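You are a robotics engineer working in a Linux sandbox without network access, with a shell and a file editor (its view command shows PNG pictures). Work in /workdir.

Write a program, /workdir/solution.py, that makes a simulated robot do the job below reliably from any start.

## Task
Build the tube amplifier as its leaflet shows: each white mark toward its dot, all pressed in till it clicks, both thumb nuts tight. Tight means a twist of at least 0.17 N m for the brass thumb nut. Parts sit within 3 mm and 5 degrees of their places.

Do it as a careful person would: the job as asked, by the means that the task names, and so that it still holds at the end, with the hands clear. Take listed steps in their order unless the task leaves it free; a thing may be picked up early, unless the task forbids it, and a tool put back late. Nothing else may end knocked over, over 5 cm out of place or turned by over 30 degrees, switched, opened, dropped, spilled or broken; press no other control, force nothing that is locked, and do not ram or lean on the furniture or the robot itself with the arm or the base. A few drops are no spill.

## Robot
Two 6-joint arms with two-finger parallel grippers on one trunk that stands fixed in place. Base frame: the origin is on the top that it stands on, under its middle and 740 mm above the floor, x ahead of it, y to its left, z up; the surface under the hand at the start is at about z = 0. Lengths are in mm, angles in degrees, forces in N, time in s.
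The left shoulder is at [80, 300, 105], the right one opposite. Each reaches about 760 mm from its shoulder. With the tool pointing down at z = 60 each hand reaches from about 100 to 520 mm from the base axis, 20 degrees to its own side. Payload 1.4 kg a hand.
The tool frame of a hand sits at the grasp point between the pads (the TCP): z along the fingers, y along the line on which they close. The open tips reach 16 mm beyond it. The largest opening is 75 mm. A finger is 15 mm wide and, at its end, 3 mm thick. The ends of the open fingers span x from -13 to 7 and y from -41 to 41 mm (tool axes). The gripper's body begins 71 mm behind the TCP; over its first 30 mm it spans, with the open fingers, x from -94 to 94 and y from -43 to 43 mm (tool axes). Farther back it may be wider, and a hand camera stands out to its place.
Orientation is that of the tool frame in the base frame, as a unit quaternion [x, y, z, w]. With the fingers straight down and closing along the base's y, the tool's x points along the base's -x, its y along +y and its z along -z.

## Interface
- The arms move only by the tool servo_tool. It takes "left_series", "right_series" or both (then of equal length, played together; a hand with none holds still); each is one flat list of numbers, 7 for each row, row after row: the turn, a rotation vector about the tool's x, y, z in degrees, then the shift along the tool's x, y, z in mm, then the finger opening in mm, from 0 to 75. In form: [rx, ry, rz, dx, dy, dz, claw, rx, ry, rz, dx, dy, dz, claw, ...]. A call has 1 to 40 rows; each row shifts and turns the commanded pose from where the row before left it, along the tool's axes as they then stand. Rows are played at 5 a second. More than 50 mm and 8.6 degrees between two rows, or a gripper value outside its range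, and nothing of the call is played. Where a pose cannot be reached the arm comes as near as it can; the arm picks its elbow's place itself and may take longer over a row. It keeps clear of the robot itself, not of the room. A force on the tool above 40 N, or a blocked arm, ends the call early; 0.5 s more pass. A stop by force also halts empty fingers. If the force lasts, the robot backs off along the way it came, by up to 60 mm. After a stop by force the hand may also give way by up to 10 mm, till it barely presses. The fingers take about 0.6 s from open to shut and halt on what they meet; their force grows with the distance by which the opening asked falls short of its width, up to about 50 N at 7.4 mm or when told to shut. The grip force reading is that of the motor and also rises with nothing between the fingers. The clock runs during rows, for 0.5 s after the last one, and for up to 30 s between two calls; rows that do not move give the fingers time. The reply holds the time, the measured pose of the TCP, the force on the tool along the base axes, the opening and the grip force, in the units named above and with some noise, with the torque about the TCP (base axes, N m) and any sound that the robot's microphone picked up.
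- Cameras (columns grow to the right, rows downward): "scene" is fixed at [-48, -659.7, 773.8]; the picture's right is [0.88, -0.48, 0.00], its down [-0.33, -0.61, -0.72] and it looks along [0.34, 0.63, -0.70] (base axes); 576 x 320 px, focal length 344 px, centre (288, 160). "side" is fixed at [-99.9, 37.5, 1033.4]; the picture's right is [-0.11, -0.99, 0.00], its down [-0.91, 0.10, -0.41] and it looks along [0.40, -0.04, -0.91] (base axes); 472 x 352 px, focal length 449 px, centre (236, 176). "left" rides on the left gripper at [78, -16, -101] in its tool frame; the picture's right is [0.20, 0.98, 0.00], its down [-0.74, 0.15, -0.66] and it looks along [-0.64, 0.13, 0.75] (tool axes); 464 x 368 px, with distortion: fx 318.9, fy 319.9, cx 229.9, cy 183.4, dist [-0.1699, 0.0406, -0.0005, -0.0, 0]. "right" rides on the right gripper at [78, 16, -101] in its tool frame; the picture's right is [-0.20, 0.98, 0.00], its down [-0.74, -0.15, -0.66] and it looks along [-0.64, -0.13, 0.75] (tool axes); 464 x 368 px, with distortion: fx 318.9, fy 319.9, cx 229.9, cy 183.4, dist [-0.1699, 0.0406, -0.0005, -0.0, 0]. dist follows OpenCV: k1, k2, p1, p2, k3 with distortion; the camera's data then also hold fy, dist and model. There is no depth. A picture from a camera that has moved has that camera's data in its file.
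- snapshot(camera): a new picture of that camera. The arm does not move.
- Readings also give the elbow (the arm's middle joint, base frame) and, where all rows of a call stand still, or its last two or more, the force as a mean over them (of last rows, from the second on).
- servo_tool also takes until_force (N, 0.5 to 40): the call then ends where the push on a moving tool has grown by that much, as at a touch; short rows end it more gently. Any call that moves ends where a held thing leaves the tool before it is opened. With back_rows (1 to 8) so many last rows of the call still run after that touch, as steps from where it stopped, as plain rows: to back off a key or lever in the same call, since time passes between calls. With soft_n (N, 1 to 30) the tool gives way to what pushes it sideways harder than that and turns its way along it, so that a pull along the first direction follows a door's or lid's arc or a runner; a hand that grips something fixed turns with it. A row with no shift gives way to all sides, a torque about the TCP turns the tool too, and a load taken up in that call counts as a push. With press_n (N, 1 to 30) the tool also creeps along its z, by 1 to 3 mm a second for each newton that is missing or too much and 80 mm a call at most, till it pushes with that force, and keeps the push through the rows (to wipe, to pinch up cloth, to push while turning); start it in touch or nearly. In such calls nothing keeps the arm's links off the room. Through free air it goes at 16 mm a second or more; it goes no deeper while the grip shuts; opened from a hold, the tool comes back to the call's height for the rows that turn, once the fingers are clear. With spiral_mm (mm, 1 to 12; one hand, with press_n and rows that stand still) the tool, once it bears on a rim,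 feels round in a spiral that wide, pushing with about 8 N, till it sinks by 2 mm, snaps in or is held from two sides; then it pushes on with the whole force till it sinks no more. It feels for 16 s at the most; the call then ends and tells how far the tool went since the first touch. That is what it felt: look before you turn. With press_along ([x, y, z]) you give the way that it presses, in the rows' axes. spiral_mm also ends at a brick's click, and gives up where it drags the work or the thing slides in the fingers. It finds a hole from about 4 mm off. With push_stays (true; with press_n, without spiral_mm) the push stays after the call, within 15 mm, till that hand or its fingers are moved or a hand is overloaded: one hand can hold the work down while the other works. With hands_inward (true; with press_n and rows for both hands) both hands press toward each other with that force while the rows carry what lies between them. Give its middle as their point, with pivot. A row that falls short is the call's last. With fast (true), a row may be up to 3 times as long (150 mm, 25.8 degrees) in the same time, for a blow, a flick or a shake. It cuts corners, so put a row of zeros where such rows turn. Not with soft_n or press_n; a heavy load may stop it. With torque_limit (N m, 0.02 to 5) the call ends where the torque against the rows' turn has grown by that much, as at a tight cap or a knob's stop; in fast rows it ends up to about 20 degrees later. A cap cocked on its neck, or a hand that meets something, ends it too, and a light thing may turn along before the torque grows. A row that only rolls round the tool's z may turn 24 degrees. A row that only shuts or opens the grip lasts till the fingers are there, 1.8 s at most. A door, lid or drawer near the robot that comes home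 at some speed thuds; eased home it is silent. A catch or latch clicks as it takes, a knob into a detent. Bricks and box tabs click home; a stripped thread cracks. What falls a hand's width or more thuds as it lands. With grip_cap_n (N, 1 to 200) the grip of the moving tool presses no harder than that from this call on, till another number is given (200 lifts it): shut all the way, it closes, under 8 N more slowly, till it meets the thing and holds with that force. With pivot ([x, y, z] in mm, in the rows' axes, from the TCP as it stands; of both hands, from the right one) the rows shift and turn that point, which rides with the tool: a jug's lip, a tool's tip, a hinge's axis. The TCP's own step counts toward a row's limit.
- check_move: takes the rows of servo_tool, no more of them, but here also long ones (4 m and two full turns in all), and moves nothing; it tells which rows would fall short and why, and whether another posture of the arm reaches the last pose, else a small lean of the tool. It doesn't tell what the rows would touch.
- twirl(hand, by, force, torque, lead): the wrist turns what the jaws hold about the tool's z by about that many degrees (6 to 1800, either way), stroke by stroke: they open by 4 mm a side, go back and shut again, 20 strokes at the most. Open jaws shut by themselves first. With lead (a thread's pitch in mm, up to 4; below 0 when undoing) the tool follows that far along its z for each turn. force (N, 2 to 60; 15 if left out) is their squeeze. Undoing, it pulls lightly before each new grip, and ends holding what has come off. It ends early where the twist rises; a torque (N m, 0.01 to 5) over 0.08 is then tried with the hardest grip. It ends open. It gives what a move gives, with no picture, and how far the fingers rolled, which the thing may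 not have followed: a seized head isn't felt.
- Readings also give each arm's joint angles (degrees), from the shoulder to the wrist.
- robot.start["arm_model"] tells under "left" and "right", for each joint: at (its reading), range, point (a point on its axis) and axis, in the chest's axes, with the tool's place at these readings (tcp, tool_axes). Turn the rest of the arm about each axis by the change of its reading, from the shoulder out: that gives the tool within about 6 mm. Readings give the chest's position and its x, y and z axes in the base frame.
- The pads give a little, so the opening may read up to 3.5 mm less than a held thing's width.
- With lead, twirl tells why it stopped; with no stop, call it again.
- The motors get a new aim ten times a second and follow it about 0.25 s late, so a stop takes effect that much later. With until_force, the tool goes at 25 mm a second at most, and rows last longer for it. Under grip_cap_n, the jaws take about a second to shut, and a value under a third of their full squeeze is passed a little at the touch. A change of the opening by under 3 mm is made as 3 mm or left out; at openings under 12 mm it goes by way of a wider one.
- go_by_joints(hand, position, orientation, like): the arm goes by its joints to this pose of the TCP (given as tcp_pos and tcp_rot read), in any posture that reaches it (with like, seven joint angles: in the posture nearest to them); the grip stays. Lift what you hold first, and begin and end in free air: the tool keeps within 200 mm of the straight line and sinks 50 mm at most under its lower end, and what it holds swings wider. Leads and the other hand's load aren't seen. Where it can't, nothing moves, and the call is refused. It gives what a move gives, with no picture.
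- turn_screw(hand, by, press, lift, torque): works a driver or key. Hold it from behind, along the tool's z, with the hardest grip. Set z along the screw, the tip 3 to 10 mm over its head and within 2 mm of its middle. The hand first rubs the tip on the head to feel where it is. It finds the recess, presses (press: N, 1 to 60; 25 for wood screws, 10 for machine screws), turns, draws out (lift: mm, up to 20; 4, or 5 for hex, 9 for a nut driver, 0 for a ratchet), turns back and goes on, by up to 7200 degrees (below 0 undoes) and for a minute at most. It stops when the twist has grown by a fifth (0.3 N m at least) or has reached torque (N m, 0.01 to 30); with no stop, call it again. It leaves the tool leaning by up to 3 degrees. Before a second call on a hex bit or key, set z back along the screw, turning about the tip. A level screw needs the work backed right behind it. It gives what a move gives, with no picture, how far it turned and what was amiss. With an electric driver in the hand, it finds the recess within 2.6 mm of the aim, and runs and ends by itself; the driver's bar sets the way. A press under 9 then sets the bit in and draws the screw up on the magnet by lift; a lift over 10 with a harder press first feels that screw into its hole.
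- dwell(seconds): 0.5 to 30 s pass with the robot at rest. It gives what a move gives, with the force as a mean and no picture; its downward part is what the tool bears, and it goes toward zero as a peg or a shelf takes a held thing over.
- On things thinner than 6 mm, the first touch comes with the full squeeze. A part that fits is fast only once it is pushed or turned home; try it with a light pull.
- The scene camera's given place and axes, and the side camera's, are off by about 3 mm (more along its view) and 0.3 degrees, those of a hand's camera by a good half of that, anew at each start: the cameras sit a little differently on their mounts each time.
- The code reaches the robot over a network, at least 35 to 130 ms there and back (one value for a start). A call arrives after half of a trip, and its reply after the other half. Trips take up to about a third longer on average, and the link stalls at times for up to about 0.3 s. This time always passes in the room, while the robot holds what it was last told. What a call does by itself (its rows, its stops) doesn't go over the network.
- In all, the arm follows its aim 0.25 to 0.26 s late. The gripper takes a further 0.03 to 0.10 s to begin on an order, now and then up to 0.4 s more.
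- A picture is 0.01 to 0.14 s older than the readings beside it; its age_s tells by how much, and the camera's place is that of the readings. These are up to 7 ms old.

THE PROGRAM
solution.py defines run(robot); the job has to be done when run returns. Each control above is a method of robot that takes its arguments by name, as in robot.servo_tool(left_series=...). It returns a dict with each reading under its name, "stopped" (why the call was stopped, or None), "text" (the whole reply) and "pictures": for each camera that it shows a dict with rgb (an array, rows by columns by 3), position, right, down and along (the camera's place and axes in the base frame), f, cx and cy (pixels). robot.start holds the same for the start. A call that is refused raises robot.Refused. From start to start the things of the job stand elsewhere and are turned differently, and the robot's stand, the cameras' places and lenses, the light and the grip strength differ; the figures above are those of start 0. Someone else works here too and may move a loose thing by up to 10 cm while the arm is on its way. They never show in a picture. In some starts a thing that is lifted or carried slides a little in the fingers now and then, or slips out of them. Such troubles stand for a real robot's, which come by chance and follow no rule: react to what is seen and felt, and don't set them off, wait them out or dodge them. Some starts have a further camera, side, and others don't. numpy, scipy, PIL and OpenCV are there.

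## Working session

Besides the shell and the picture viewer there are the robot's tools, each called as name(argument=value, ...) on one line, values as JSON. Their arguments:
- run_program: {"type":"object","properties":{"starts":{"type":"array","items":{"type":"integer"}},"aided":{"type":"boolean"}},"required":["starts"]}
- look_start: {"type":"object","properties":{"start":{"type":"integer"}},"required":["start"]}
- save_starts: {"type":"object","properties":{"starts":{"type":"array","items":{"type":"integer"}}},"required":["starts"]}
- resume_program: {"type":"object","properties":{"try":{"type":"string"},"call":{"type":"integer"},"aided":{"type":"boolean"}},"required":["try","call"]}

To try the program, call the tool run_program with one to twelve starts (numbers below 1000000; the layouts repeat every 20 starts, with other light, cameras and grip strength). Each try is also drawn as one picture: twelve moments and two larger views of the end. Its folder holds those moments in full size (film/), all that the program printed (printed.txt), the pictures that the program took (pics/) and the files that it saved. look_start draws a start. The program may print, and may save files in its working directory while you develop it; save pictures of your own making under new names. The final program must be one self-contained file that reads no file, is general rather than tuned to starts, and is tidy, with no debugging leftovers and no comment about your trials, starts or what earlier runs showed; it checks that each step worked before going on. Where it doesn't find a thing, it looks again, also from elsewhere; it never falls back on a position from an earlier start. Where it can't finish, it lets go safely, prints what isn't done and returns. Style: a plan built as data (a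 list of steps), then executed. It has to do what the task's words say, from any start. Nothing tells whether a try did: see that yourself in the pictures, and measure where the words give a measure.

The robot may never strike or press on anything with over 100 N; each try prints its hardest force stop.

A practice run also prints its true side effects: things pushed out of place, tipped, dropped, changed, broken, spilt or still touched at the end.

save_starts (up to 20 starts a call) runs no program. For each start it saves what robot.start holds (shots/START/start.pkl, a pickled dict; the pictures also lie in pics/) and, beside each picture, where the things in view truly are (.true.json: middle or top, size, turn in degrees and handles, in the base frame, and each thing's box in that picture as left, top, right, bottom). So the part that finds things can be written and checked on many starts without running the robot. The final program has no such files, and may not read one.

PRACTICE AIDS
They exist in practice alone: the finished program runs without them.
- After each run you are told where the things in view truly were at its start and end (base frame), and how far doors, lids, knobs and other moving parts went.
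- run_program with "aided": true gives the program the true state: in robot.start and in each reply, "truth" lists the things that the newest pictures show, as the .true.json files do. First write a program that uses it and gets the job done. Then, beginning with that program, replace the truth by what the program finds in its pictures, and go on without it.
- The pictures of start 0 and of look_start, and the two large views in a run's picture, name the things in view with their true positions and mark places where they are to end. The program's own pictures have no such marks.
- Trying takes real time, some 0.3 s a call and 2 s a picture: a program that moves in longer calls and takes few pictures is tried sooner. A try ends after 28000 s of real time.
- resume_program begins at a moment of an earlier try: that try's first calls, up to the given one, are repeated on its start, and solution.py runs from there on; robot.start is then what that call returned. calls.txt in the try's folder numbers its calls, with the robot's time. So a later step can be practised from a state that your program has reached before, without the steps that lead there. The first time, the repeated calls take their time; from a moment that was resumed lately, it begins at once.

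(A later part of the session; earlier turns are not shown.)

```bash
cd /workdir && cat src/a_base.py src/b_arm.py
```

```text
"""Builds the tube amplifier of the leaflet with two soft arms and their hand cameras.

The arms' readings are off by degrees, so each arm is first calibrated on the chassis, whose
shape is known. Every part is found by its outline, and steered into its place by a picture
that shows the part and the chassis together. Lengths are in mm, angles in degrees.
"""
import functools
import itertools
from dataclasses import dataclass, replace
from typing import Callable

import cv2
import numpy as np
from scipy.sparse.csgraph import dijkstra
from scipy.spatial.transform import Rotation

UP = np.array([0.0, 0.0, 1.0])
HANDS = ("left", "right")


class Trouble(Exception):
    """A step did not go as it should."""


class Stopped(Trouble):
    """A move ended early."""


# ---------------------------------------------------------------- geometry

def turn(vector):
    """The rotation matrix of a rotation vector."""
    return cv2.Rodrigues(np.radians(np.asarray(vector, float)))[0]


def angles(rotation):
    """The rotation vector of a rotation matrix."""
    skew = (rotation - rotation.T)[[2, 0, 1], [1, 2, 0]] / 2
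    sine, cosine = np.linalg.norm(skew), (np.trace(rotation) - 1) / 2
    if cosine < -0.9:
        return Rotation.from_matrix(rotation).as_rotvec(degrees=True)
    return np.degrees(skew * (np.arctan2(sine, cosine) / sine if sine > 1e-9 else 1.0))


def frame(place=(0, 0, 0), rotation=np.eye(3)):
    pose = np.eye(4)
    pose[:3, :3], pose[:3, 3] = rotation, place
    return pose


def upright(place, yaw=0.0):
    return frame(place, turn(UP * yaw))


def tool_pose(place, yaw, lean):
    """Fingers down, closing level, and leaning away from the camera's side by lean."""
    return frame(place, turn(UP * yaw) @ turn([0, -lean, 0]) @ np.diag([-1.0, 1.0, -1.0]))


def inverse(pose):
    return frame(-pose[:3, 3] @ pose[:3, :3], pose[:3, :3].T)


def carry(pose, points):
    return np.asarray(points, float) @ pose[:3, :3].T + pose[:3, 3]


def shifted(pose, shift):
    return frame(pose[:3, 3] + shift, pose[:3, :3])


def nudged(pose, step):
    """The pose shifted by step[:3] and turned about its own origin by step[3:]."""
    return frame(pose[:3, 3] + step[:3], turn(step[3:]) @ pose[:3, :3])


def gap(start, end):
    """The step that nudges start into end."""
    return np.r_[end[:3, 3] - start[:3, 3], angles(end[:3, :3] @ start[:3, :3].T)]


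def between(start, end, shift, swing):
    """Poses from start (left out) to end, at most shift and swing apart."""
    step = gap(start, end)
    count = int(max(np.linalg.norm(step[:3]) / shift, np.linalg.norm(step[3:]) / swing)) + 1
    return [nudged(start, step * (i + 1) / count) for i in range(count)]


def unit(vector):
    return vector / np.linalg.norm(vector)


def wrap(angle):
    return (angle + 180.0) % 360.0 - 180.0


def bearing(vector):
    return float(np.degrees(np.arctan2(vector[1], vector[0])))


def yaw_of(pose):
    """The heading of an upright thing or of a hand whose fingers close level."""
    return wrap(bearing(pose[:3, 1]) - 90.0)


def lean_of(pose):
    return float(np.degrees(np.arctan2(-pose[2, 0], -pose[2, 2])))


def tilt_of(pose):
    return float(np.degrees(np.arccos(np.clip(pose[2, 2], -1, 1))))


def minimise(misses, values, rounds=4, outlier=3.0):
    """Gauss-Newton on misses that are scaled to their deviations; large ones count less."""
    values = np.array(values, float)
    for done in range(rounds):
        miss = misses(values)
        slopes = np.array([misses(values + step) - miss for step in np.eye(len(values)) * 0.01]).T
        slopes *= 100.0
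        weights = outlier / np.maximum(np.abs(miss), outlier) if done else np.ones(len(miss))
        values -= np.linalg.lstsq(slopes * np.sqrt(weights)[:, None], miss * np.sqrt(weights))[0]
    return values


# ---------------------------------------------------------------- the arms

class Chain:
    """The kinematics of one arm, with a model of how its readings err."""

    # Joint offsets, sag of the three pitch joints, shift and turn of the base and of the camera.
    SPREAD = np.repeat([0.7, 3.0, 0.7, 3.0, 0.7, 1.8, 0.2], 3)
    # The joints' springs in N m per radian.
    STIFFNESS = np.array([85.0, 85.0, 85.0, 11.0, 11.0, 11.0])
    # Points in the left hand's tool frame, and how far they have to stay from its own upper arm.
    BUMPERS = np.array([(77, -20, -129, 80), (78, 0, -101, 80), (0, 0, 0, 80), (-40, 0, -65, 129)])

    def __init__(self, model, chest):
        self.used = [i for i, axis in enumerate(model["axis"]) if any(axis)]
        self.home = np.array(model["at"])[self.used]
        self.limits = np.array(model["range"])[self.used]
        self.points = carry(chest, np.array(model["point"])[self.used])
        axes = np.array(model["axis"])[self.used] @ chest[:3, :3].T
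        self.axes = axes / np.linalg.norm(axes, axis=1, keepdims=True)
        tool_axes = Rotation.from_matrix(np.array(model["tool_axes"]).T).as_matrix()
        self.tool = chest @ frame(model["tcp"], tool_axes)
        self.home_jacobian = self.forward(self.home)[1]
        self.side = np.sign(self.points[0, 1])
        self.errors = np.zeros(len(self.SPREAD))
        self.berth = 0.0
        self.guess = self.home

    def forward(self, joints):
        """The tool's pose, its Jacobian and the joints' places."""
        rotation, shift, points, axes = np.eye(3), np.zeros(3), [], []
        for point, axis, angle in zip(self.points, self.axes, joints - self.home):
            points.append(rotation @ point + shift)
            axes.append(rotation @ axis)
            rotation = rotation @ turn(axis * angle)
            shift = points[-1] - rotation @ point
        pose = frame(shift, rotation) @ self.tool
        axes, points = np.array(axes), np.array(points)
        return pose, np.vstack([np.radians(np.cross(axes, pose[:3, 3] - points)).T, axes.T]), points

    def solve(self, pose):
        """Joint angles for a pose, whatever their limits, or None."""
        for start in (self.guess, self.home):
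            joints = start.copy()
            for _ in range(25):
                reached, jacobian, _ = self.forward(joints)
                miss = gap(reached, pose)
                if np.abs(miss).max() < 0.02:
                    if self.margin(joints) > 0:
                        self.guess = joints
                    return joints
                step = np.linalg.solve(jacobian.T @ jacobian + 1e-3 * np.eye(6), jacobian.T @ miss)
                joints = joints + step * min(1.0, 20.0 / np.abs(step).max())
        return None

    def margin(self, joints):
        return min((joints - self.limits[:, 0]).min(), (self.limits[:, 1] - joints).min())

    def offsets(self, jacobian, errors):
        offsets = errors[:6].copy()
        offsets[1:4] += errors[6:9] * (self.home_jacobian - jacobian)[2, 1:4] / np.radians(300.0)
        return offsets

    def footing(self, errors):
        """The base's displacement, given that the TCP is read about right at the start."""
        drift = self.home_jacobian[:3] @ errors[:6]
        return nudged(frame(self.tool[:3, 3]), errors[9:15]) @ frame(-self.tool[:3, 3] - drift)

    def correction(self, joints, errors=None):
        """The transform that takes a read pose to the true one."""
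        errors = self.errors if errors is None else errors
        read, jacobian, _ = self.forward(joints)
        true = self.forward(joints + self.offsets(jacobian, errors))[0]
        return self.footing(errors) @ true @ inverse(read)

    def mount(self, nominal, errors=None):
        """The camera's pose in the tool's frame."""
        return nudged(nominal, (self.errors if errors is None else errors)[15:])

    def joints_for(self, pose):
        """What the joints read when the tool truly is at this pose, or None."""
        joints = self.solve(inverse(self.footing(self.errors)) @ pose)
        if joints is None:
            return None
        return joints - self.offsets(self.forward(joints)[1], self.errors)

    def reaches(self, pose, margin=2.5):
        """Whether the joints allow the pose, as read and in truth, and the hand clears its arm."""
        joints, true = self.joints_for(pose), self.solve(pose)
        if joints is None or true is None or min(self.margin(joints), self.margin(true) + 1.5) < margin:
            return False
        read, _, (_, shoulder, elbow, *_) = self.forward(joints)
        upper_arm = np.vstack([np.linspace(shoulder - 100 * UP, shoulder, 4),
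                               np.linspace(shoulder, elbow, 10)])
        hand = carry(read, self.BUMPERS[:, :3] * [1, self.side, 1])
        room = np.linalg.norm(upper_arm[:, None] - hand, axis=2) - self.BUMPERS[:, 3]
        return room.min() > self.berth

    def wound(self, joints, lever, force):
        """How far a force, at a lever from the TCP, winds the joints' springs."""
        jacobian = self.forward(joints + self.errors[:6])[1]
        torque = np.degrees(jacobian[:3]).T @ force + jacobian[3:].T @ np.cross(lever, force)
        return np.degrees(torque / 1000 / self.STIFFNESS)

    def loaded(self, aim, lever, force):
        """The aim that makes the hand, resting at aim, push with just this force."""
        joints = self.solve(aim)
        if joints is None:
            raise Trouble("a pose is out of reach")
        wound = self.forward(joints + self.wound(joints, lever, force))[0]
        return wound @ inverse(self.forward(joints)[0]) @ aim


class Link:
    """The robot, its newest reply and what it has heard."""

    def __init__(self, robot):
        self.robot, self.reply, self.sounds = robot, robot.start, []

    def call(self, control, **arguments):
        reply = getattr(self.robot, control)(**arguments)
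        self.sounds += [line for line in reply["text"].splitlines() if line.startswith("heard")]
        return reply

    def play(self, aims, rest=0, **options):
        """Sends the commanded poses of one or both arms as rows, which count in tenths."""
        count = max(map(len, aims.values())) + rest
        for first in range(0, count, 40):
            series = {}
            for arm, poses in aims.items():
                rows = series[arm.name + "_series"] = []
                for index in range(first, min(first + 40, count)):
                    step = inverse(arm.aim) @ poses[index] if index < len(poses) else np.eye(4)
                    row = np.round([*angles(step[:3, :3]), *step[:3, 3], arm.claw], 1)
                    arm.aim = arm.aim @ frame(row[3:6], turn(row[:3]))
                    rows += row.tolist()
            try:
                self.reply = self.call("servo_tool", **series, **options)
                short = [line for line in self.reply["text"].splitlines() if "out of reach" in line]
                stopped = self.reply["stopped"] or " ".join(short)
            except self.robot.Refused as refusal:
                stopped = str(refusal)
            if stopped:
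                for arm in aims:
                    arm.aim = arm.reading
                    if "robot's body" in stopped:
                        arm.chain.berth = min(16.0, arm.chain.berth + 8.0)
                raise Stopped(stopped)

    def heard(self, sound):
        return any(sound in line for line in self.sounds)


class Arm:
    """Moves one hand through true poses."""

    OPEN = 75.0

    def __init__(self, link, name):
        self.link, self.name, start = link, name, link.robot.start
        chest = frame(start["chest position"], np.array(start["chest axes"]).T)
        self.chain = Chain(start["arm_model"][name], chest)
        self.base, self.side = self.chain.points[0], self.chain.side
        self.rest = np.array([260.0, self.base[1], 210.0])
        self.aim = self.reading
        self.claw = self.OPEN
        # The camera's given place is off by a shift that stays the same in the base frame.
        camera = picture_pose(start["pictures"][name])
        self.lens = frame((78, -16 * self.side, -101), (inverse(self.reading) @ camera)[:3, :3])
        self.misplaced = (camera - self.reading @ self.lens)[:3, 3]
        # The part in the hand, its pose there as last seen, and as it was taken.
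        self.part = self.hold = self.taken = None
        # Where along the tool's y the camera sees the fingers meet.
        self.middle = 0.0

    def read(self, quantity):
        return np.array(self.link.reply["%s_%s" % (self.name, quantity)], float)

    @property
    def reading(self):
        return frame(self.read("tcp_pos"), Rotation.from_quat(self.read("tcp_rot")).as_matrix())

    @property
    def joints(self):
        return self.read("joint angles")[self.chain.used]

    @property
    def pose(self):
        return self.chain.correction(self.joints) @ self.reading

    @property
    def opening(self):
        return float(self.read("opening"))

    @property
    def parked(self):
        return np.linalg.norm(self.pose[:3, 3] - self.rest) < 30

    @property
    def lag(self):
        """How far the hand is from where it is told to be."""
        return float(np.linalg.norm(gap(self.reading, self.aim)[:3]))

    def as_read(self, pose):
        joints = self.chain.joints_for(pose)
        if joints is None:
            raise Trouble("a pose is out of the %s arm's reach" % self.name)
        return inverse(self.chain.correction(joints)) @ pose

    def play(self, aims, rest=0, **options):
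        self.link.play({self: aims}, rest, **options)

    def move(self, *poses, step=20.0, swing=6.0, rest=0):
        """Goes through true poses in straight lines."""
        aims = [self.aim]
        for pose in poses:
            aims += between(aims[-1], self.as_read(pose), step, swing)
        self.play(aims[1:], rest)

    def nudge(self, change, step=20.0, rest=0):
        """Shifts and turns the commanded pose."""
        change = np.r_[change, np.zeros(6 - len(change))]
        self.play(between(self.aim, nudged(self.aim, change), step, 6.0), rest)

    def settle(self, pose, within=0.8, tries=5):
        """Works against the joints' friction till the hand is at the pose."""
        for _ in range(tries):
            miss = gap(self.pose, pose)
            there = np.linalg.norm(miss[:3]) < within and np.linalg.norm(miss[3:]) < 0.8
            if there or self.lag > 18:
                break
            self.nudge(miss * [0.8, 0.8, 0.6, 0.6, 0.6, 0.6])

    def gives(self):
        """Whether what the hand holds follows a light pull upward."""
        low = self.pose[2, 3]
        self.nudge(UP * (9 + max(0.0, self.reading[2, 3] - self.aim[2, 3])), step=4)
        say('  pulled', round(self.pose[2, 3] - low, 1), self.read('contact_force'))
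        return self.pose[2, 3] - low > 2.5

    def fingers(self, opening, rest=2, **options):
        self.claw = float(np.clip(opening, 0.0, self.OPEN))
        self.play([], rest, **options)

    def look(self):
        """A picture of the hand's camera, placed by the calibrated readings."""
        view = View(self.link.call("snapshot", camera=self.name)["pictures"][self.name])
        view.hand, view.joints, view.opening = self.name, self.joints, self.opening
        view.reading = shifted(view.pose, -self.misplaced) @ inverse(self.lens)
        self.place(view)
        return view

    def place(self, view, errors=None):
        view.mount = self.chain.mount(self.lens, errors)
        view.pose = self.chain.correction(view.joints, errors) @ view.reading @ view.mount
```

```bash
cd /workdir && cat src/f_space.py src/g_bench.py
```

```text
# ---------------------------------------------------------------- room to move

def grid(*spans, spacing=10.0):
    """The points of a box that is given by its spans."""
    ticks = [np.linspace(low, high, int(np.ceil((high - low) / spacing)) + 1) for low, high in spans]
    return np.stack(np.meshgrid(*ticks), -1).reshape(-1, len(spans))


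@functools.lru_cache(maxsize=64)
def hand_points(arm, opening):
    """Points on the outside of a hand, in its tool frame."""
    points = [grid((-94, 7), (-50, 50), (-63, -63)), grid((-94, 7), (-43, 43), (-100, -100), spacing=20),
              grid((7, 64), (-25, 25), (-85, -85)), arm.lens[:3, 3] + grid(*[(-16, 16)] * 3)]
    for z in np.linspace(16, -62, 12):
        back = np.interp(z, [-62, 16], [-90, -3])
        thickness = np.interp(z, [-62, -40, -20, 0, 16], [35, 20, 12, 6, 3])
        points += [grid((back, 7), (y, y), (z, z), spacing=8)
                   for side in (-1, 1) for y in side * (opening / 2 + np.array([0, thickness]))]
    return np.vstack(points)


def hand_and_load(arm):
    """Points on a hand as it is now, and on what it holds."""
    points = hand_points(arm, round(max(arm.opening, arm.claw)))
    return np.vstack([points, carry(arm.hold, arm.part.kind.hull())]) if arm.part else points


def block(pose, top, radius=0.0, half=(0.0, 0.0)):
    """An upright obstacle: a rectangle, grown by a radius, from the floor to its top."""
    return (*pose[:2, 3], *pose[:2, 0], *half, radius, top)


def beside(points, blocks):
    """How far each point is from each block when seen from above, and the blocks' tops."""
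    x, y, cosine, sine, half_x, half_y, radius, top = np.array(blocks).T[:, :, None]
    x, y = points[:, 0] - x, points[:, 1] - y
    return np.hypot(np.maximum(np.abs(x * cosine + y * sine) - half_x, 0),
                    np.maximum(np.abs(y * cosine - x * sine) - half_y, 0)) - radius, top


def clearance(points, blocks):
    """How near the points come to the blocks; below zero within one."""
    aside, top = beside(points, blocks)
    above = points[:, 2] - top
    outside = np.hypot(np.maximum(aside, 0), np.maximum(above, 0))
    return float(np.where(outside > 0, outside, np.minimum(np.maximum(aside, above), above / 4)).min())


def room_for(arm, pose, points, blocks):
    """How near a hand's points, and the thick links behind them, come to the blocks at a pose."""
    joints = arm.chain.solve(pose)
    links = np.inf if joints is None else clearance(arm.chain.forward(joints)[2][2:], blocks) - 60
    return min(links, clearance(carry(pose, points), blocks))


def within_reach(arm, places, yaw, lean, margins=(5.0,)):
    """At the first of the places that the arm reaches well, the pose that leans least; or None."""
    for margin, place, more in itertools.product(margins, places, np.arange(lean, max(60, lean + 7), 3)):
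        pose = tool_pose(place, yaw, more)
        if arm.chain.reaches(pose, margin):
            return pose
    return None


def stations(arm, start, goal):
    """Poses by way of which a hand may get from start to goal."""
    found = []
    for pose, back, rise in itertools.product((start, goal), (0, 50, 110), (0, 35, 70, 110, 150)):
        place = pose[:3, 3] + UP * rise - turn(UP * yaw_of(pose))[:, 0] * back
        if (back or rise) and place[2] < 275:
            found.append(within_reach(arm, [place], yaw_of(pose), lean_of(pose)))
    for y, z in itertools.product(np.arange(-100, 301, 100) * arm.side, (170, 240)):
        place = np.array([250.0, y, z])
        found.append(within_reach(arm, [place], bearing(place - arm.base) / 2, 12))
    return [pose for pose in found if pose is not None]


def route(arm, goal, points, blocks):
    """The poses of a short way to the goal on which the points keep clear of the blocks."""
    start = arm.pose
    least = min(4.0, *(room_for(arm, pose, points, blocks) - 1.5 for pose in (start, goal)))
    nodes = [start, goal] + stations(arm, start, goal)
    places = np.array([carry(node, [(0, 0, 0), (80, 0, -100)]).ravel() for node in nodes])
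    costs = np.linalg.norm(places[:, None] - places, axis=2) + 15.0

    def hazard(first, second):
        total = 0.0
        for pose in between(first, second, 12.0, 5.0)[::-1]:
            room, lowest = room_for(arm, pose, points, blocks), carry(pose, points)[:, 2].min()
            far = np.linalg.norm(gap(start, pose)) > 25
            if room < least or far and not arm.chain.reaches(pose, 1.5):
                return np.inf
            total += 0.5 * max(0.0, 25.0 - room) ** 2 + 0.5 * max(0.0, 75.0 - lowest)
        return total

    checked = set()
    while True:
        lengths, previous = dijkstra(costs, indices=0, return_predecessors=True)
        if not np.isfinite(lengths[1]):
            raise Trouble("the %s hand finds no free way" % arm.name)
        way = [1]
        while way[0]:
            way.insert(0, previous[way[0]])
        legs = [leg for leg in zip(way, way[1:]) if leg not in checked]
        if not legs:
            return [nodes[index] for index in way[1:]]
        for first, second in legs:
            costs[first, second] += hazard(nodes[first], nodes[second])
        checked.update(legs)


# ---------------------------------------------------------------- what is on the bench

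# Places in the chassis' frame (y to the arm's own side), yaws and leans of calibrating looks.
CALIBRATING_LOOKS = [((-95, 20, 110), 0, 10), ((-55, 10, 105), -50, 14), ((-30, 20, 110), 20, 20),
                     ((-115, 100, 90), -30, 4), ((-125, 200, 130), -45, 10),
                     ((-60, 245, 110), -65, 18)]
# Places in the chassis' frame at which the arms look for parts, and further ones for lost parts.
SURVEY_SPOTS = [(-30, 340), (-50, 260), (-140, 220), (-150, 40)]
FURTHER_SPOTS = [(-250, 90), (0, 80)]


class Bench:
    """The arms, and what is known of the chassis and the parts."""

    def __init__(self, robot):
        self.link = Link(robot)
        self.arms = {hand: Arm(self.link, hand) for hand in HANDS}
        self.chassis, self.parts = None, []
        # The parts as they were first seen, and those that have since gone astray.
        self.layout, self.missed = [], []
        self.doubted = False
        self.asides = itertools.cycle((0, -35, 30, -15, -55, 15, 50))

    def on_chassis(self, x, y, z=0.0):
        return self.chassis @ upright((x, y, z))

    def from_chassis(self, place):
        return carry(inverse(self.chassis), place)

    def standing(self, *ignored):
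        held = [arm.part for arm in self.arms.values()]
        return [part for part in self.parts if part not in ignored and part not in held]

    def loose(self, kind):
        return [part for part in self.parts if part.kind is kind and not part.fitted]

    def beneath(self, pose):
        return [part for part in self.standing()
                if np.linalg.norm((part.place - pose[:3, 3])[:2]) < 12]

    def lacking(self, kind):
        return KIT[kind] - sum(part.kind is kind for part in self.parts)

    def things(self, *ignored):
        """The robot's trunk and feet, the chassis, the stand behind it and the parts, as obstacles."""
        spot = self.on_chassis
        blocks = [block(frame((-170, 0, 0)), 500, half=(200, 150)), block(np.eye(4), 70, 55),
                  *(block(frame(arm.base), 110, 50) for arm in self.arms.values()),
                  block(spot(-2, 0), DECK_Z + 4, half=(97, 173)),
                  block(spot(400, 0), 500, half=(210, 2000))]
        for places, radius, top in ((SOCKETS, SOCKET_R, SOCKET_Z), (COLLARS, COLLAR_R, COLLAR_Z),
                                    (SHAFTS, SHAFT_R, SHAFT_Z), (POSTS, POST_R, POST_Z),
                                    (POSTS, STUD_R, STUD_Z)):
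            blocks += [block(spot(*place), DECK_Z + top, radius) for place in places]
        rests = [block(part.pose @ frame((0, y, 0)), BAR.stands, half=(30, 4))
                 for part in self.layout if part.kind is BAR for y in (-100, 100)]
        return blocks + rests + [part.block for part in self.standing(*ignored)]

    def racks(self):
        holes = [part.place for part in self.layout if part.kind.racked]
        holes = self.from_chassis(np.reshape(holes, (-1, 3)))
        sides = [holes[holes[:, 1] * side > 0, :2] for side in (-1, 1)]
        return [block(self.on_chassis(*(side.min(0) + side.max(0)) / 2), RACK_Z,
                      half=np.ptp(side, axis=0) / 2 + 31) for side in sides if len(side)]

    def supports(self):
        """The table, the mat and the racks."""
        return [block(np.eye(4), 0.0, half=(2000, 2000)),
                block(self.on_chassis(-43, 0), MAT_Z, half=(149, 420))] + self.racks()

    def ground(self, places):
        """The points that lie beneath places, on the supports or on the chassis' sockets."""
        deck = block(self.on_chassis(-2, 0), DECK_Z + 8, half=(95, 171))
        aside, top = beside(places, self.supports() + [deck])
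        return np.c_[places[:, :2], ((aside <= 0) * top).max(0)]

    def blocks(self, *ignored):
        """All that a hand has to keep clear of on its way, also the parts not found yet."""
        floor = max([MAT_Z] + [kind.stands + kind.height + 5 for kind in filter(self.lacking, KINDS)])
        return self.things(*ignored) + self.racks() + [block(np.eye(4), floor, half=(2000, 2000))]

    def pillars(self, *ignored):
        """All that may hide something."""
        solids = [((0, y), 92, 0, DECK_Z - 2) for y in (-78, -26, 26, 78)]
        solids += [((x, y), 30, 0, DECK_Z - 2) for x in (-64, 60) for y in (-140, 140)]
        solids += [(post, POST_R - 1, DECK_Z, DECK_Z + POST_Z) for post in POSTS]
        return ([(*self.on_chassis(*place)[:2, 3], *size) for place, *size in solids]
                + [part.pillar for part in self.standing(*ignored)])

    def travel(self, arm, goal, *ignored):
        """Takes a hand, with what it holds, to a pose by a free way."""
        if goal is None:
            raise Trouble("a place is out of the %s arm's reach" % arm.name)
        arm.move(*route(arm, goal, hand_and_load(arm), self.blocks(*ignored)), rest=1)
        if arm.lag > 15:
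            say('NOTE astray', arm.name, gap(arm.reading, arm.aim), arm.read('contact_force'))
            if np.linalg.norm(arm.read("contact_force")) > 14:
                raise Stopped("something is in the %s hand's way" % arm.name)
            arm.aim = arm.reading
            arm.move(goal, rest=1)

    def draw_back(self, arm, rise):
        """Lifts a hand, leaning it more where it has to, or by less where it can't."""
        pose = arm.pose
        places = [pose[:3, 3] + UP * rise * share for share in (1.0, 0.7, 0.4, 0.2)]
        up = within_reach(arm, places, yaw_of(pose), lean_of(pose), (5.0, 2.0))
        if up is not None:
            arm.move(up, step=8, rest=1)

    def park(self, arm):
        if not arm.parked and self.chassis is not None:
            self.travel(arm, within_reach(arm, [arm.rest], 0, 12))

    def give_room(self, arm):
        for other in self.arms.values():
            if other is not arm:
                self.park(other)

    def arm_at(self, place):
        return self.arms["left" if self.from_chassis(place)[1] > 0 else "right"]

    def outlook(self, arm, point, heading, distance):
        """A free pose from which the camera sees a point, from about this heading and distance."""
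        blocks, points, choices = self.blocks(), hand_points(arm, arm.OPEN), []
        for aside, lean, further, lower in itertools.product(
                range(-90, 91, 15), range(0, 33, 8), (-30, 0, 30, 60, 100), (-8, 0, 7)):
            sight = turn([0, lower - 25, 0]) @ [0, 0.08 * arm.side, 1] * (distance + further)
            pose = tool_pose((0, 0, 0), heading + aside, lean)
            pose = shifted(pose, point - carry(pose, arm.lens[:3, 3] + sight))
            cost = abs(aside) + abs(further) / 2 + lean / 2 + 3 * abs(lower)
            choices.append((cost, len(choices), pose))
        return next((pose for _, _, pose in sorted(choices) if arm.chain.reaches(pose, 4.0)
                     and room_for(arm, pose, points, blocks) > 18), None)

    def looks(self, arm, points, aside=0.0):
        """Views of those points that an arm can find a place to look at."""
        self.give_room(arm)
        for point in points:
            pose = self.outlook(arm, point, yaw_of(self.chassis) + aside, 250)
            if pose is not None:
                arm.claw = arm.OPEN
                self.travel(arm, pose)
                yield arm.look()

    def first_sight(self, arm):
        """Looks round from high up till the chassis shows."""
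        for y, yaw in ((50, -10), (150, -25), (-40, 0), (220, 0), (100, 15)):
            pose = within_reach(arm, [(245, arm.side * y, 220)], arm.side * yaw, 12)
            if pose is not None:
                arm.move(pose, rest=1)
                view = arm.look()
                fit = find_chassis(view)
                if fit:
                    return view, inverse(view.pose) @ fit.pose
        raise Trouble("the chassis is not to be seen")

    def calibrate(self):
        """Finds the chassis, and learns from it how each arm's readings err."""
        for arm in self.arms.values():
            if self.chassis is None:
                way = (within_reach(arm, [place], 0, lean)
                       for place, lean in ((arm.pose[:3, 3] + (-25, 0, 50), 8), (arm.rest, 12)))
                arm.move(*(pose for pose in way if pose is not None))
            self.park(arm)
        sightings = []
        for arm in self.arms.values():
            sightings.append(self.first_sight(arm))
            for (x, y, z), yaw, lean in CALIBRATING_LOOKS:
                self.chassis, _ = calibrate(self.arms, sightings)
                pose = within_reach(arm, [self.on_chassis(x, arm.side * y, z)[:3, 3]],
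                                    yaw_of(self.chassis) + arm.side * yaw, lean)
                if pose is None:
                    continue
                self.travel(arm, pose)
                view = arm.look()
                fit = find_chassis(view) or track_chassis(view, self.chassis, 3.0)
                if fit:
                    sightings.append((view, inverse(view.pose) @ fit.pose))
            self.park(arm)
        self.chassis, agreeing = calibrate(self.arms, sightings)
        say(self.chassis[:3, 3], yaw_of(self.chassis), agreeing, *[a.chain.errors for a in self.arms.values()])
        if min(map(agreeing.count, HANDS)) < 4:
            raise Trouble("the views of the chassis do not agree")

    def follow_chassis(self):
        """Looks for the chassis anew, and takes it and all that is fitted to be where it shows."""
        for arm in self.arms.values():
            for view in self.looks(arm, [self.on_chassis(-30, 20 * arm.side)[:3, 3]]):
                fit = track_chassis(view, self.chassis, 2.0, self.pillars()) or find_chassis(view)
                if fit:
                    moved = upright([*fit.pose[:2, 3], DECK_Z], yaw_of(fit.pose))
                    say('NOTE chassis', gap(self.chassis, moved))
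                    for part in self.parts:
                        if part.fitted:
                            part.pose = moved @ inverse(self.chassis) @ part.pose
                    self.chassis = moved
                    return

    def is_free(self, part):
        """Whether a part could be here, given all else that is known."""
        kind, middle = part.kind, part.middle[None]
        underside = middle[0, 2] - (kind.girth if part.lying else kind.height / 2)
        aside, top = beside(middle, self.things(part))
        return (underside < self.ground(middle)[0, 2] + 32
                and not ((aside < 0.6 * kind.girth) & (top > underside + 8)).any())

    def standing_in(self, views, kind, level, near, spread):
        """The parts of a kind, other than the known ones, that these views show standing at a height."""
        seen, known = [], [part.pillar for part in self.standing() if part.kind is kind]
        for view in views:
            centre = view.at_height(view.centre * [1, 0.65], level) if near is None else near
            found = search(view, kind, np.r_[centre[:2], level], 240 if near is None else 130, self.pillars())
            seen += [part for part in found if self.is_free(part)
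                     and not hidden(view.eye, 1.3 * part.middle - 0.3 * view.eye, known)]
        return [replace(part, merit=sum(other.merit - 0.45 for other in seen
                                        if np.linalg.norm(other.place - part.place) < spread))
                for part in apart(seen)]

    def lying_in(self, views, kind, near):
        """The parts of a kind that these views show lying."""
        places = carry(self.chassis, grid((-330, 130), (-500, 500), (0, 0), spacing=2.5))
        if near is not None:
            places = places[np.linalg.norm((places - near)[:, :2], axis=1) < 200]
        return filter(self.is_free, search_fallen(views, kind, self.ground(places), self.pillars()))

    def take_stock(self, views, kind, anyhow, near=None):
        """Adds the lacking parts of a kind that these views show as laid out, or else anyhow."""
        found = [replace(part, merit=part.merit - 0.1 * (level != kind.stands))
                 for level in (kind.levels if anyhow else [kind.stands])
                 for part in self.standing_in(views, kind, level, near, 4 if anyhow else 7)]
        if anyhow and kind is not BAR:
            found += [replace(part, merit=part.merit - 0.35) for part in self.lying_in(views, kind, near)]
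        say('  stock', kind.name, [(part.middle.round().tolist(), round(tilt_of(part.pose)), round(part.merit, 2)) for part in apart(found)[:4]])
        self.parts += [part for part in apart(found) if part.merit > 0.2][:self.lacking(kind)]

    def survey(self):
        """Looks over the bench, from one side after the other, while any part is lacking."""
        for _ in range(3):
            if not any(map(self.lacking, KINDS)):
                break
            aside, again, views = next(self.asides), bool(self.parts), []
            for arm in self.arms.values():
                spots = [self.on_chassis(x, arm.side * y, -30)[:3, 3]
                         for x, y in SURVEY_SPOTS + FURTHER_SPOTS * again]
                views += self.looks(arm, spots, arm.side * aside)
            for kind in filter(self.lacking, KINDS):
                self.take_stock(views, kind, again)
            say('NOTE survey', aside, [kind.name for kind in filter(self.lacking, KINDS)])
        self.layout = self.layout or [replace(part) for part in self.parts
                                      if abs(part.place[2] - part.kind.stands) < 6 and not part.lying]

    def miss(self, part):
        """Notes that a part is not where it was."""
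        self.parts.remove(part)
        self.missed.append(part)

    def gather(self):
        """Looks for the parts that have gone astray: round where they were, then everywhere."""
        while self.missed:
            part, views = self.missed[-1], []
            for shift, aside in (((0, 0), 25), ((-50, 0), -25), ((30, 60), 0), ((30, -60), 0)):
                if self.lacking(part.kind):
                    point = np.r_[part.place[:2] + shift, RACK_Z]
                    views += self.looks(self.arm_at(part.place), [point], aside)
                    if len(views) > 1:
                        self.take_stock(views, part.kind, True, part.place)
            say('NOTE gathered', part.kind.name, part.place, self.lacking(part.kind), self.parts[-1].place)
            self.missed.pop()
        self.survey()
```

```bash
cd /workdir && sed -n 1,300p src/h_hands.py
```

```text
# ---------------------------------------------------------------- taking and fitting parts

# The point between the pads through which a held part's axis runs, and the finger tips' low edge.
PAD, TIP = np.array([1.0, 0.0, 8.0]), np.array([7.0, 0.0, 16.0])
# Shifts (toward the rear, to the left) and turns with which a part that does not go in is tried.
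TRIES = [(0, 0, 0), (0, 0, 0), (1.5, 0, 0), (-1.5, 0, 0), (0, 1.3, 2), (0, -1.3, -2), (3, 0, 2),
         (-3, 0, -2), (1.8, 1.5, -3), (-1.8, -1.5, 3), (1.8, -1.5, 0), (-1.8, 1.5, 0)]
# The forces in N with which a part is pressed till it clicks.
FORCES = (14, 18, 22, 26, 30, 34, 38)
# Places in the chassis' frame where a part may be set down for a new grasp.
STAGES = [(-150, 0, 0), (-150, 45, 0), (-150, -45, 0), (-230, 50, 0), (-230, -50, 0),
          *((x, y, 0) for x in (-90, -150) for y in (230, -230, 300, -300))]


@dataclass(frozen=True)
class Slot:
    """Where a part belongs, in the chassis' frame."""
    kind: Kind
    place: tuple
    seat: float                     # the height of the part when it is home
    rim: float                      # how much higher it stands when it is caught on the rim
    over: float = 0.0               # how much higher still it has to come in
    clicks: bool = True

    def __str__(self):
        side = "left " if self.place[1] > 0 else "right " if self.place[1] < 0 else "middle "
        return side * (KIT[self.kind] > 1) + self.kind.name


@dataclass
class Way:
    """How a part is to be carried: the hand's pose in the part's frame, and where the part ends."""
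    cost: float
    arm: Arm = None
    part: Part = None
    grasp: np.ndarray = None
    goal: np.ndarray = None


def grasp_of(kind, yaw, lean):
    """A hand's pose in the frame of the part that it holds."""
    return tool_pose(UP * kind.grip, yaw, lean) @ frame(-PAD)


def squared_up(kind, hold):
    """A part's pose in the hand once the pads have centred it."""
    axis = hold[:3, 2] * [1, 0, 1]
    rotation = turn(np.degrees(np.cross(hold[:3, 2], axis / np.linalg.norm(axis)))) @ hold[:3, :3]
    if kind.square:
        rotation = rotation @ turn(UP * ((bearing(rotation[1]) + 45) % 90 - 45))
    middle = carry(hold, UP * kind.grip) * [1, 0, 1]
    return frame(middle - rotation[:, 2] * kind.grip, rotation)


def fit_held(view, kind, hold, pillars=()):
    """A held part as the picture has it, near the pose that it had in the hand."""
    pose, across = view.tool @ hold, view.tool[:3, 1]
    axes = np.array([np.cross(across, pose[:3, 2]), across, pose[:3, 2]])
    swing = np.radians(np.cross(np.eye(3), pose[:3, 2] * kind.grip)).T
    spread = np.array([1.2, 2.0, 1.2, 0.5, 1.2, 1.0 if kind.square else 3.0])
    whiten = np.block([[axes, axes @ swing], [np.zeros((3, 3)), axes]]) / spread[:, None]
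    depth = np.r_[unit(pose[:3, 3] - view.eye), 0, 0, 0] / (0.025 * kind.height)
    return fit_part(view, kind.lifted, pose, np.vstack([whiten, depth]), pillars)


def slid_holds(view, kind, hold, count=5):
    """The likeliest poses in the hand of a part that has slid and swung between the pads."""
    shape = kind.lifted.body(carry(inverse(view.tool @ hold), view.eye), 4.0)
    slides = grid((-15, 15), (0, 0), (-15, 24), spacing=1.0)
    middle, found = frame(carry(hold, UP * kind.grip)), []
    unlikely = 0.02 * np.abs(slides @ hold[:3, :2]).sum(1) + 0.002 * np.abs(slides @ hold[:3, 2])
    for swing in range(-30, 31, 3):
        swung = nudged(middle, np.array([0, 0, 0, 0, swing, 0])) @ inverse(middle) @ hold
        points, onward = (carry(view.tool, carry(swung, shape[:, :3] + step * shape[:, 3:]) + slides[:, None])
                          for step in (0, 0.5))
        doubts = unlikely + 0.003 * abs(swing)
        scores = matches(view, points, onward) - doubts
        best = scores.argmax()
        found.append((scores[best], shifted(swung, slides[best]), doubts[best]))
    return [entry[1:] for entry in sorted(found, key=lambda entry: -entry[0])[:count]]


class Hands(Bench):
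    """Takes parts and sets them down."""

    def __init__(self, robot, slots):
        super().__init__(robot)
        self.slots = slots
        # The grasp that was last attempted, and the poses at which a hand has had trouble.
        self.attempted, self.shunned = np.eye(4), []

    def part_in(self, slot):
        return next((part for part in self.beneath(self.on_chassis(*slot.place))
                     if part.kind is slot.kind and part.fitted), None)

    def parts_for(self, slot):
        """The loose parts, from the one that has the slot's rank from right to left on."""
        rank = sum(other.kind is slot.kind and other.place[1] < slot.place[1]
                   and not self.part_in(other) for other in self.slots)
        parts = sorted(self.loose(slot.kind), key=lambda part: self.from_chassis(part.place)[1])
        if self.lacking(slot.kind):
            raise Trouble("a %s is not to be found" % slot.kind.name)
        return sorted(parts, key=lambda part: abs(parts.index(part) - rank))

    def awkwardness(self, arm, pose, opening, rise, blocks):
        """How awkward it is for a hand to be at this pose, and to come and go from above."""
        x, y, _ = self.from_chassis(pose[:3, 3])
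        if (y * arm.side < (-90 if x > -110 else -160) or not arm.chain.reaches(pose, 4.0)
                or not arm.chain.reaches(shifted(pose, UP * rise))):
            return np.inf
        room = room_for(arm, pose, hand_points(arm, opening), blocks)
        shun = sum(np.exp(-np.sum((gap(pose, other) / np.repeat([50, 15], 3)) ** 2))
                   for other in self.shunned)
        return np.inf if room < 3 else 0.25 * max(0.0, 12.0 - room) ** 2 + 4 * shun

    def strain(self, arm, pose, point):
        """How far the wrist is wound by pressing down at a point."""
        joints = arm.chain.joints_for(pose)
        wound = arm.chain.wound(joints, point - pose[:3, 3], -35.0 * UP)
        return np.linalg.norm(wound[3:]) if arm.chain.margin(joints + wound) > 1 else np.inf

    def askew(self, pose):
        return wrap(yaw_of(pose) - yaw_of(self.chassis))

    def choose_grasp(self, arm, part, home, rise, least_lean=6):
        """The easiest way for an arm to bring a part to a pose, coming in from rise above it."""
        kind, blocks = part.kind, self.things(part, *self.beneath(home)) + self.racks()
        spin = 0.0 if kind.marked else -self.askew(part.pose)
        start, best = upright(part.place, yaw_of(part.pose) + spin), Way(np.inf)
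        yaws = np.arange(-180, 180, 90 if kind.square else 10)
        for lean in range(least_lean, 46, 4):
            takes, gives = np.full((2, len(yaws)), np.inf)
            for (costs, pose, up), (i, yaw) in itertools.product(
                    ((takes, start, 35), (gives, home, rise)), enumerate(yaws)):
                hand = pose @ grasp_of(kind, yaw, lean)
                aside = abs(self.askew(hand))
                if aside < 99:
                    costs[i] = (((aside / 40) ** 2 + bool(kind.stripe) * (aside / 30) ** 4) / 2
                                + self.awkwardness(arm, hand, kind.width + 16, up, blocks))
                if costs is gives and np.isfinite(costs[i]):
                    costs[i] += self.strain(arm, hand, home[:3, 3])
            for (i, take), (j, give) in itertools.product(enumerate(takes), enumerate(gives)):
                if (i == j or not kind.marked) and take + give < best.cost:
                    best = Way(take + give, arm, part, grasp_of(kind, yaws[i] + spin, lean),
                               home @ upright((0, 0, 0), yaws[j] - yaws[i] - spin))
        return best

    def best_way(self, part, *goal):
        ways = (self.choose_grasp(arm, part, *goal) for arm in self.arms.values())
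        return min(ways, key=lambda way: way.cost)

    def stages(self, part):
        """The free poses at which a part can be stood, with its mark turned more to the front."""
        kind, others = part.kind, self.things(part)
        places = [other.place for other in self.layout if other.kind is kind and kind.racked]
        places += list(self.ground(carry(self.chassis, STAGES)) + UP * kind.spigot)
        places = [place for place in places if beside(place[None], others)[0].min() > kind.radius + 8]
        return [upright(place, yaw_of(self.chassis) + share * self.askew(part.pose))
                for share in ((0, 0.5) if kind.marked else (0,)) for place in places]

    def restage(self, part, *goal):
        """Moves a part to a place from which a hand can bring it to its goal."""
        for stage in self.stages(part):
            way, pose = self.best_way(part, stage, 30), part.pose
            if way.arm:
                part.pose = way.goal
                onward, part.pose = self.best_way(part, *goal), pose
                if onward.arm:
                    self.pick(way)
                    self.set_down(way.arm, way.goal)
                    return
        raise Trouble("there is no way to hold the %s" % part.kind.name)

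    def open_places(self, part, room):
        """Places on the mat, or on the table between the arms, with room for a part and a hand."""
        kind, blocks = part.kind, self.things(part)
        places = carry(self.chassis, np.vstack([grid((-180, 60), (-390, 390), (0, 0), spacing=30),
                                                grid((-250, -220), (-150, 150), (0, 0), spacing=30)]))
        rings = places[:, None] + arc(np.zeros(3), room, spacing=room / 2)[:, :3]
        levels = self.ground(rings.reshape(-1, 3))[:, 2].reshape(len(places), -1)
        free = beside(places, blocks)[0].min(0) > room + 5
        places = self.ground(places[free & (levels.max(1) <= MAT_Z) & (np.ptp(levels, axis=1) == 0)])
        return [place for place in places if any(
            self.awkwardness(arm, upright(place, yaw_of(self.chassis)) @ grasp_of(kind, 0, 14),
                             kind.width + 16, 35, blocks) < 10 for arm in self.arms.values())]

    def cramp(self, arm, pose, kind, blocks):
        """How awkward a pose is for a hand that comes close to the ground."""
        opening = kind.width + 16
        points = hand_points(arm, opening)
        sag = 0.05 * np.linalg.norm((points - TIP)[:, [0, 2]], axis=1, keepdims=True)
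        if (not -39 < lean_of(pose) < 69 or abs(self.askew(pose)) > 140
                or clearance(carry(pose, points) - UP * sag, self.supports()) < 1):
            return np.inf
        cost = self.awkwardness(arm, pose, opening, 35, blocks)
        if np.isfinite(cost):
            cost += np.sum(((arm.chain.solve(pose) - arm.chain.home) / 50) ** 2)
            cost += 10 * (not arm.chain.reaches(pose, 10.0))
        return cost

    def fallen_grasps(self, part, pose, leans):
        """The ways in which a part can be taken from where it would lie, with the hand at these leans."""
        kind, blocks, ways = part.kind, self.things(part), []
        for arm, side, lean in itertools.product(self.arms.values(), (1, -1), leans):
            grasp = grasp_of(kind, 90 - 90 * side, lean + side * tilt_of(pose))
            grasp = frame((min(0.0, kind.girth - 12.5), 0, 0)) @ grasp
            ways.append(Way(self.cramp(arm, pose @ grasp, kind, blocks), arm, part, grasp))
        return [way for way in ways if np.isfinite(way.cost)]

    def easiest(self, ways, goals):
        """The easiest of the ways, carried on to one of the goals."""
        best = Way(np.inf)
        for way in ways:
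            blocks = self.things(way.part)
            for goal in goals:
                cost = way.cost + self.cramp(way.arm, goal @ way.grasp, way.part.kind, blocks)
                best = replace(way, cost=cost, goal=goal) if cost < best.cost else best
        return best

    def way_up(self, part):
        """The way to stand a fallen part up; or else to lay it so that there is one."""
        kind, headings = part.kind, range(0, 360, 30)
        ways = self.fallen_grasps(part, part.pose, range(-38, 47, 4))
        tilt = 25.0 * (kind.height < 1.6 * kind.radius)
        rise = UP * (kind.spigot + kind.radius * np.sin(np.radians(tilt)))
        way = self.easiest(ways, [upright(place + rise, heading) @ frame(rotation=turn([0, tilt, 0]))
                                  for place in self.open_places(part, kind.radius) for heading in headings])
        if way.arm or not ways:
            return way
        beds = [toppled(kind, place + UP * kind.girth, heading)
                for place in self.open_places(part, kind.height / 2 + kind.spigot / 2) for heading in headings]
        costs = [min((way.cost for way in self.fallen_grasps(part, bed, [-34]) if lean_of(way.grasp) > 0),
                     default=np.inf) for bed in beds]
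        return self.easiest(ways, [beds[i] for i in np.argsort(costs)[:40] if np.isfinite(costs[i])])

    def stand_up(self, part):
        """Takes a close look at a fallen part, and stands it up or lays it ready for that."""
        arm, along = self.arm_at(part.middle), wrap(2 * (bearing(part.pose[:3, 2]) - yaw_of(self.chassis))) / 2
        views = [view for aside in (0, 50, -50)
                 for view in self.looks(arm, [part.middle], wrap(2 * (along + aside)) / 2)]
        seen = [confirm_fallen(views, guess, self.pillars(part)) for guess in (part, part.reversed)]
        say('NOTE fallen', part.kind.name, [(other.middle, round(bearing(other.pose[:3, 2])), round(tilt_of(other.pose)), round(other.merit, 2)) for other in [part] + seen])
        seen = max(seen, key=lambda other: other.merit)
        if seen.merit < 0.12 * len(views):
            self.miss(part)
            raise Trouble("the fallen %s is not where it was" % part.kind.name)
        flat = self.ground(seen.middle[None])[0] + UP * part.kind.girth
        level = abs(tilt_of(seen.pose) - 90) < 8 and abs(flat[2] - seen.middle[2]) < 5
        part.pose = toppled(part.kind, flat, bearing(seen.pose[:3, 2])) if level else seen.pose
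        way = self.way_up(part)
        self.pick(way)
        self.set_down(way.arm, way.goal)
        if tilt_of(way.goal) < 45:
            part.pose = upright(self.ground(way.goal[None, :3, 3])[0] + UP * part.kind.spigot, yaw_of(way.goal))

    def find_mark(self, part):
        """Looks round a part for its mark; one that does not show is taken to be at its back."""
        for aside in (0, 60, -60):
            for view in self.looks(self.arm_at(part.place), [part.middle], aside):
                if self.sight_part(view, part, 15) and part.turned:
                    return
        part.pose = upright(part.place, yaw_of(self.chassis) + 180)

    def fetch(self, slot, rise, least_lean=6):
        """Takes a part for a slot, after standing it up, turning or moving it where that is needed."""
        goal = (self.on_chassis(*slot.place, slot.seat), rise, least_lean)
        for _ in range(8):
            fallen = [part for part in self.standing()
                      if part.lying and (part.kind is slot.kind or part.middle[2] > DECK_Z)]
            if fallen:
                self.stand_up(fallen[0])
                continue
            parts = self.parts_for(slot)
            if slot.kind.marked and not parts[0].turned:
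                self.find_mark(parts[0])
            ready = [part for part in parts
                     if not slot.kind.marked or part.turned and abs(self.askew(part.pose)) < 40]
            way = next((way for way in (self.best_way(part, *goal) for part in ready) if way.arm), None)
            if way is not None:
                self.pick(way)
                return way
            self.restage(parts[0], *goal)
        raise Trouble("no %s can be made ready" % slot.kind.name)

    def sight_part(self, view, part, reach):
        """Brings a loose part's pose up to date, if it shows within reach of its place."""
        pillars = self.pillars(part)
        if part.lying:
            seen = fit_fallen(view, part.kind, part.pose, pillars, 0.7)
            say('  seen', view.n, round(seen.merit, 2))
            if seen.merit > 0.4:
                middle = view.at_height(view.pixels(seen.middle), part.middle[2])
                part.pose = toppled(part.kind, middle, bearing(seen.pose[:3, 2]), tilt_of(part.pose))
            return seen.merit > 0.4
        found = (search(view, part.kind, part.place, reach, pillars, 4)
                 or search(view, part.kind.plain, part.place, min(6, reach), pillars, 4))
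        for seen in found[:1]:
            spin = 0.0 if seen.turned else yaw_of(part.pose) - yaw_of(seen.pose)
            part.pose = upright(seen.place, yaw_of(seen.pose) + spin)
            part.turned |= seen.turned
```

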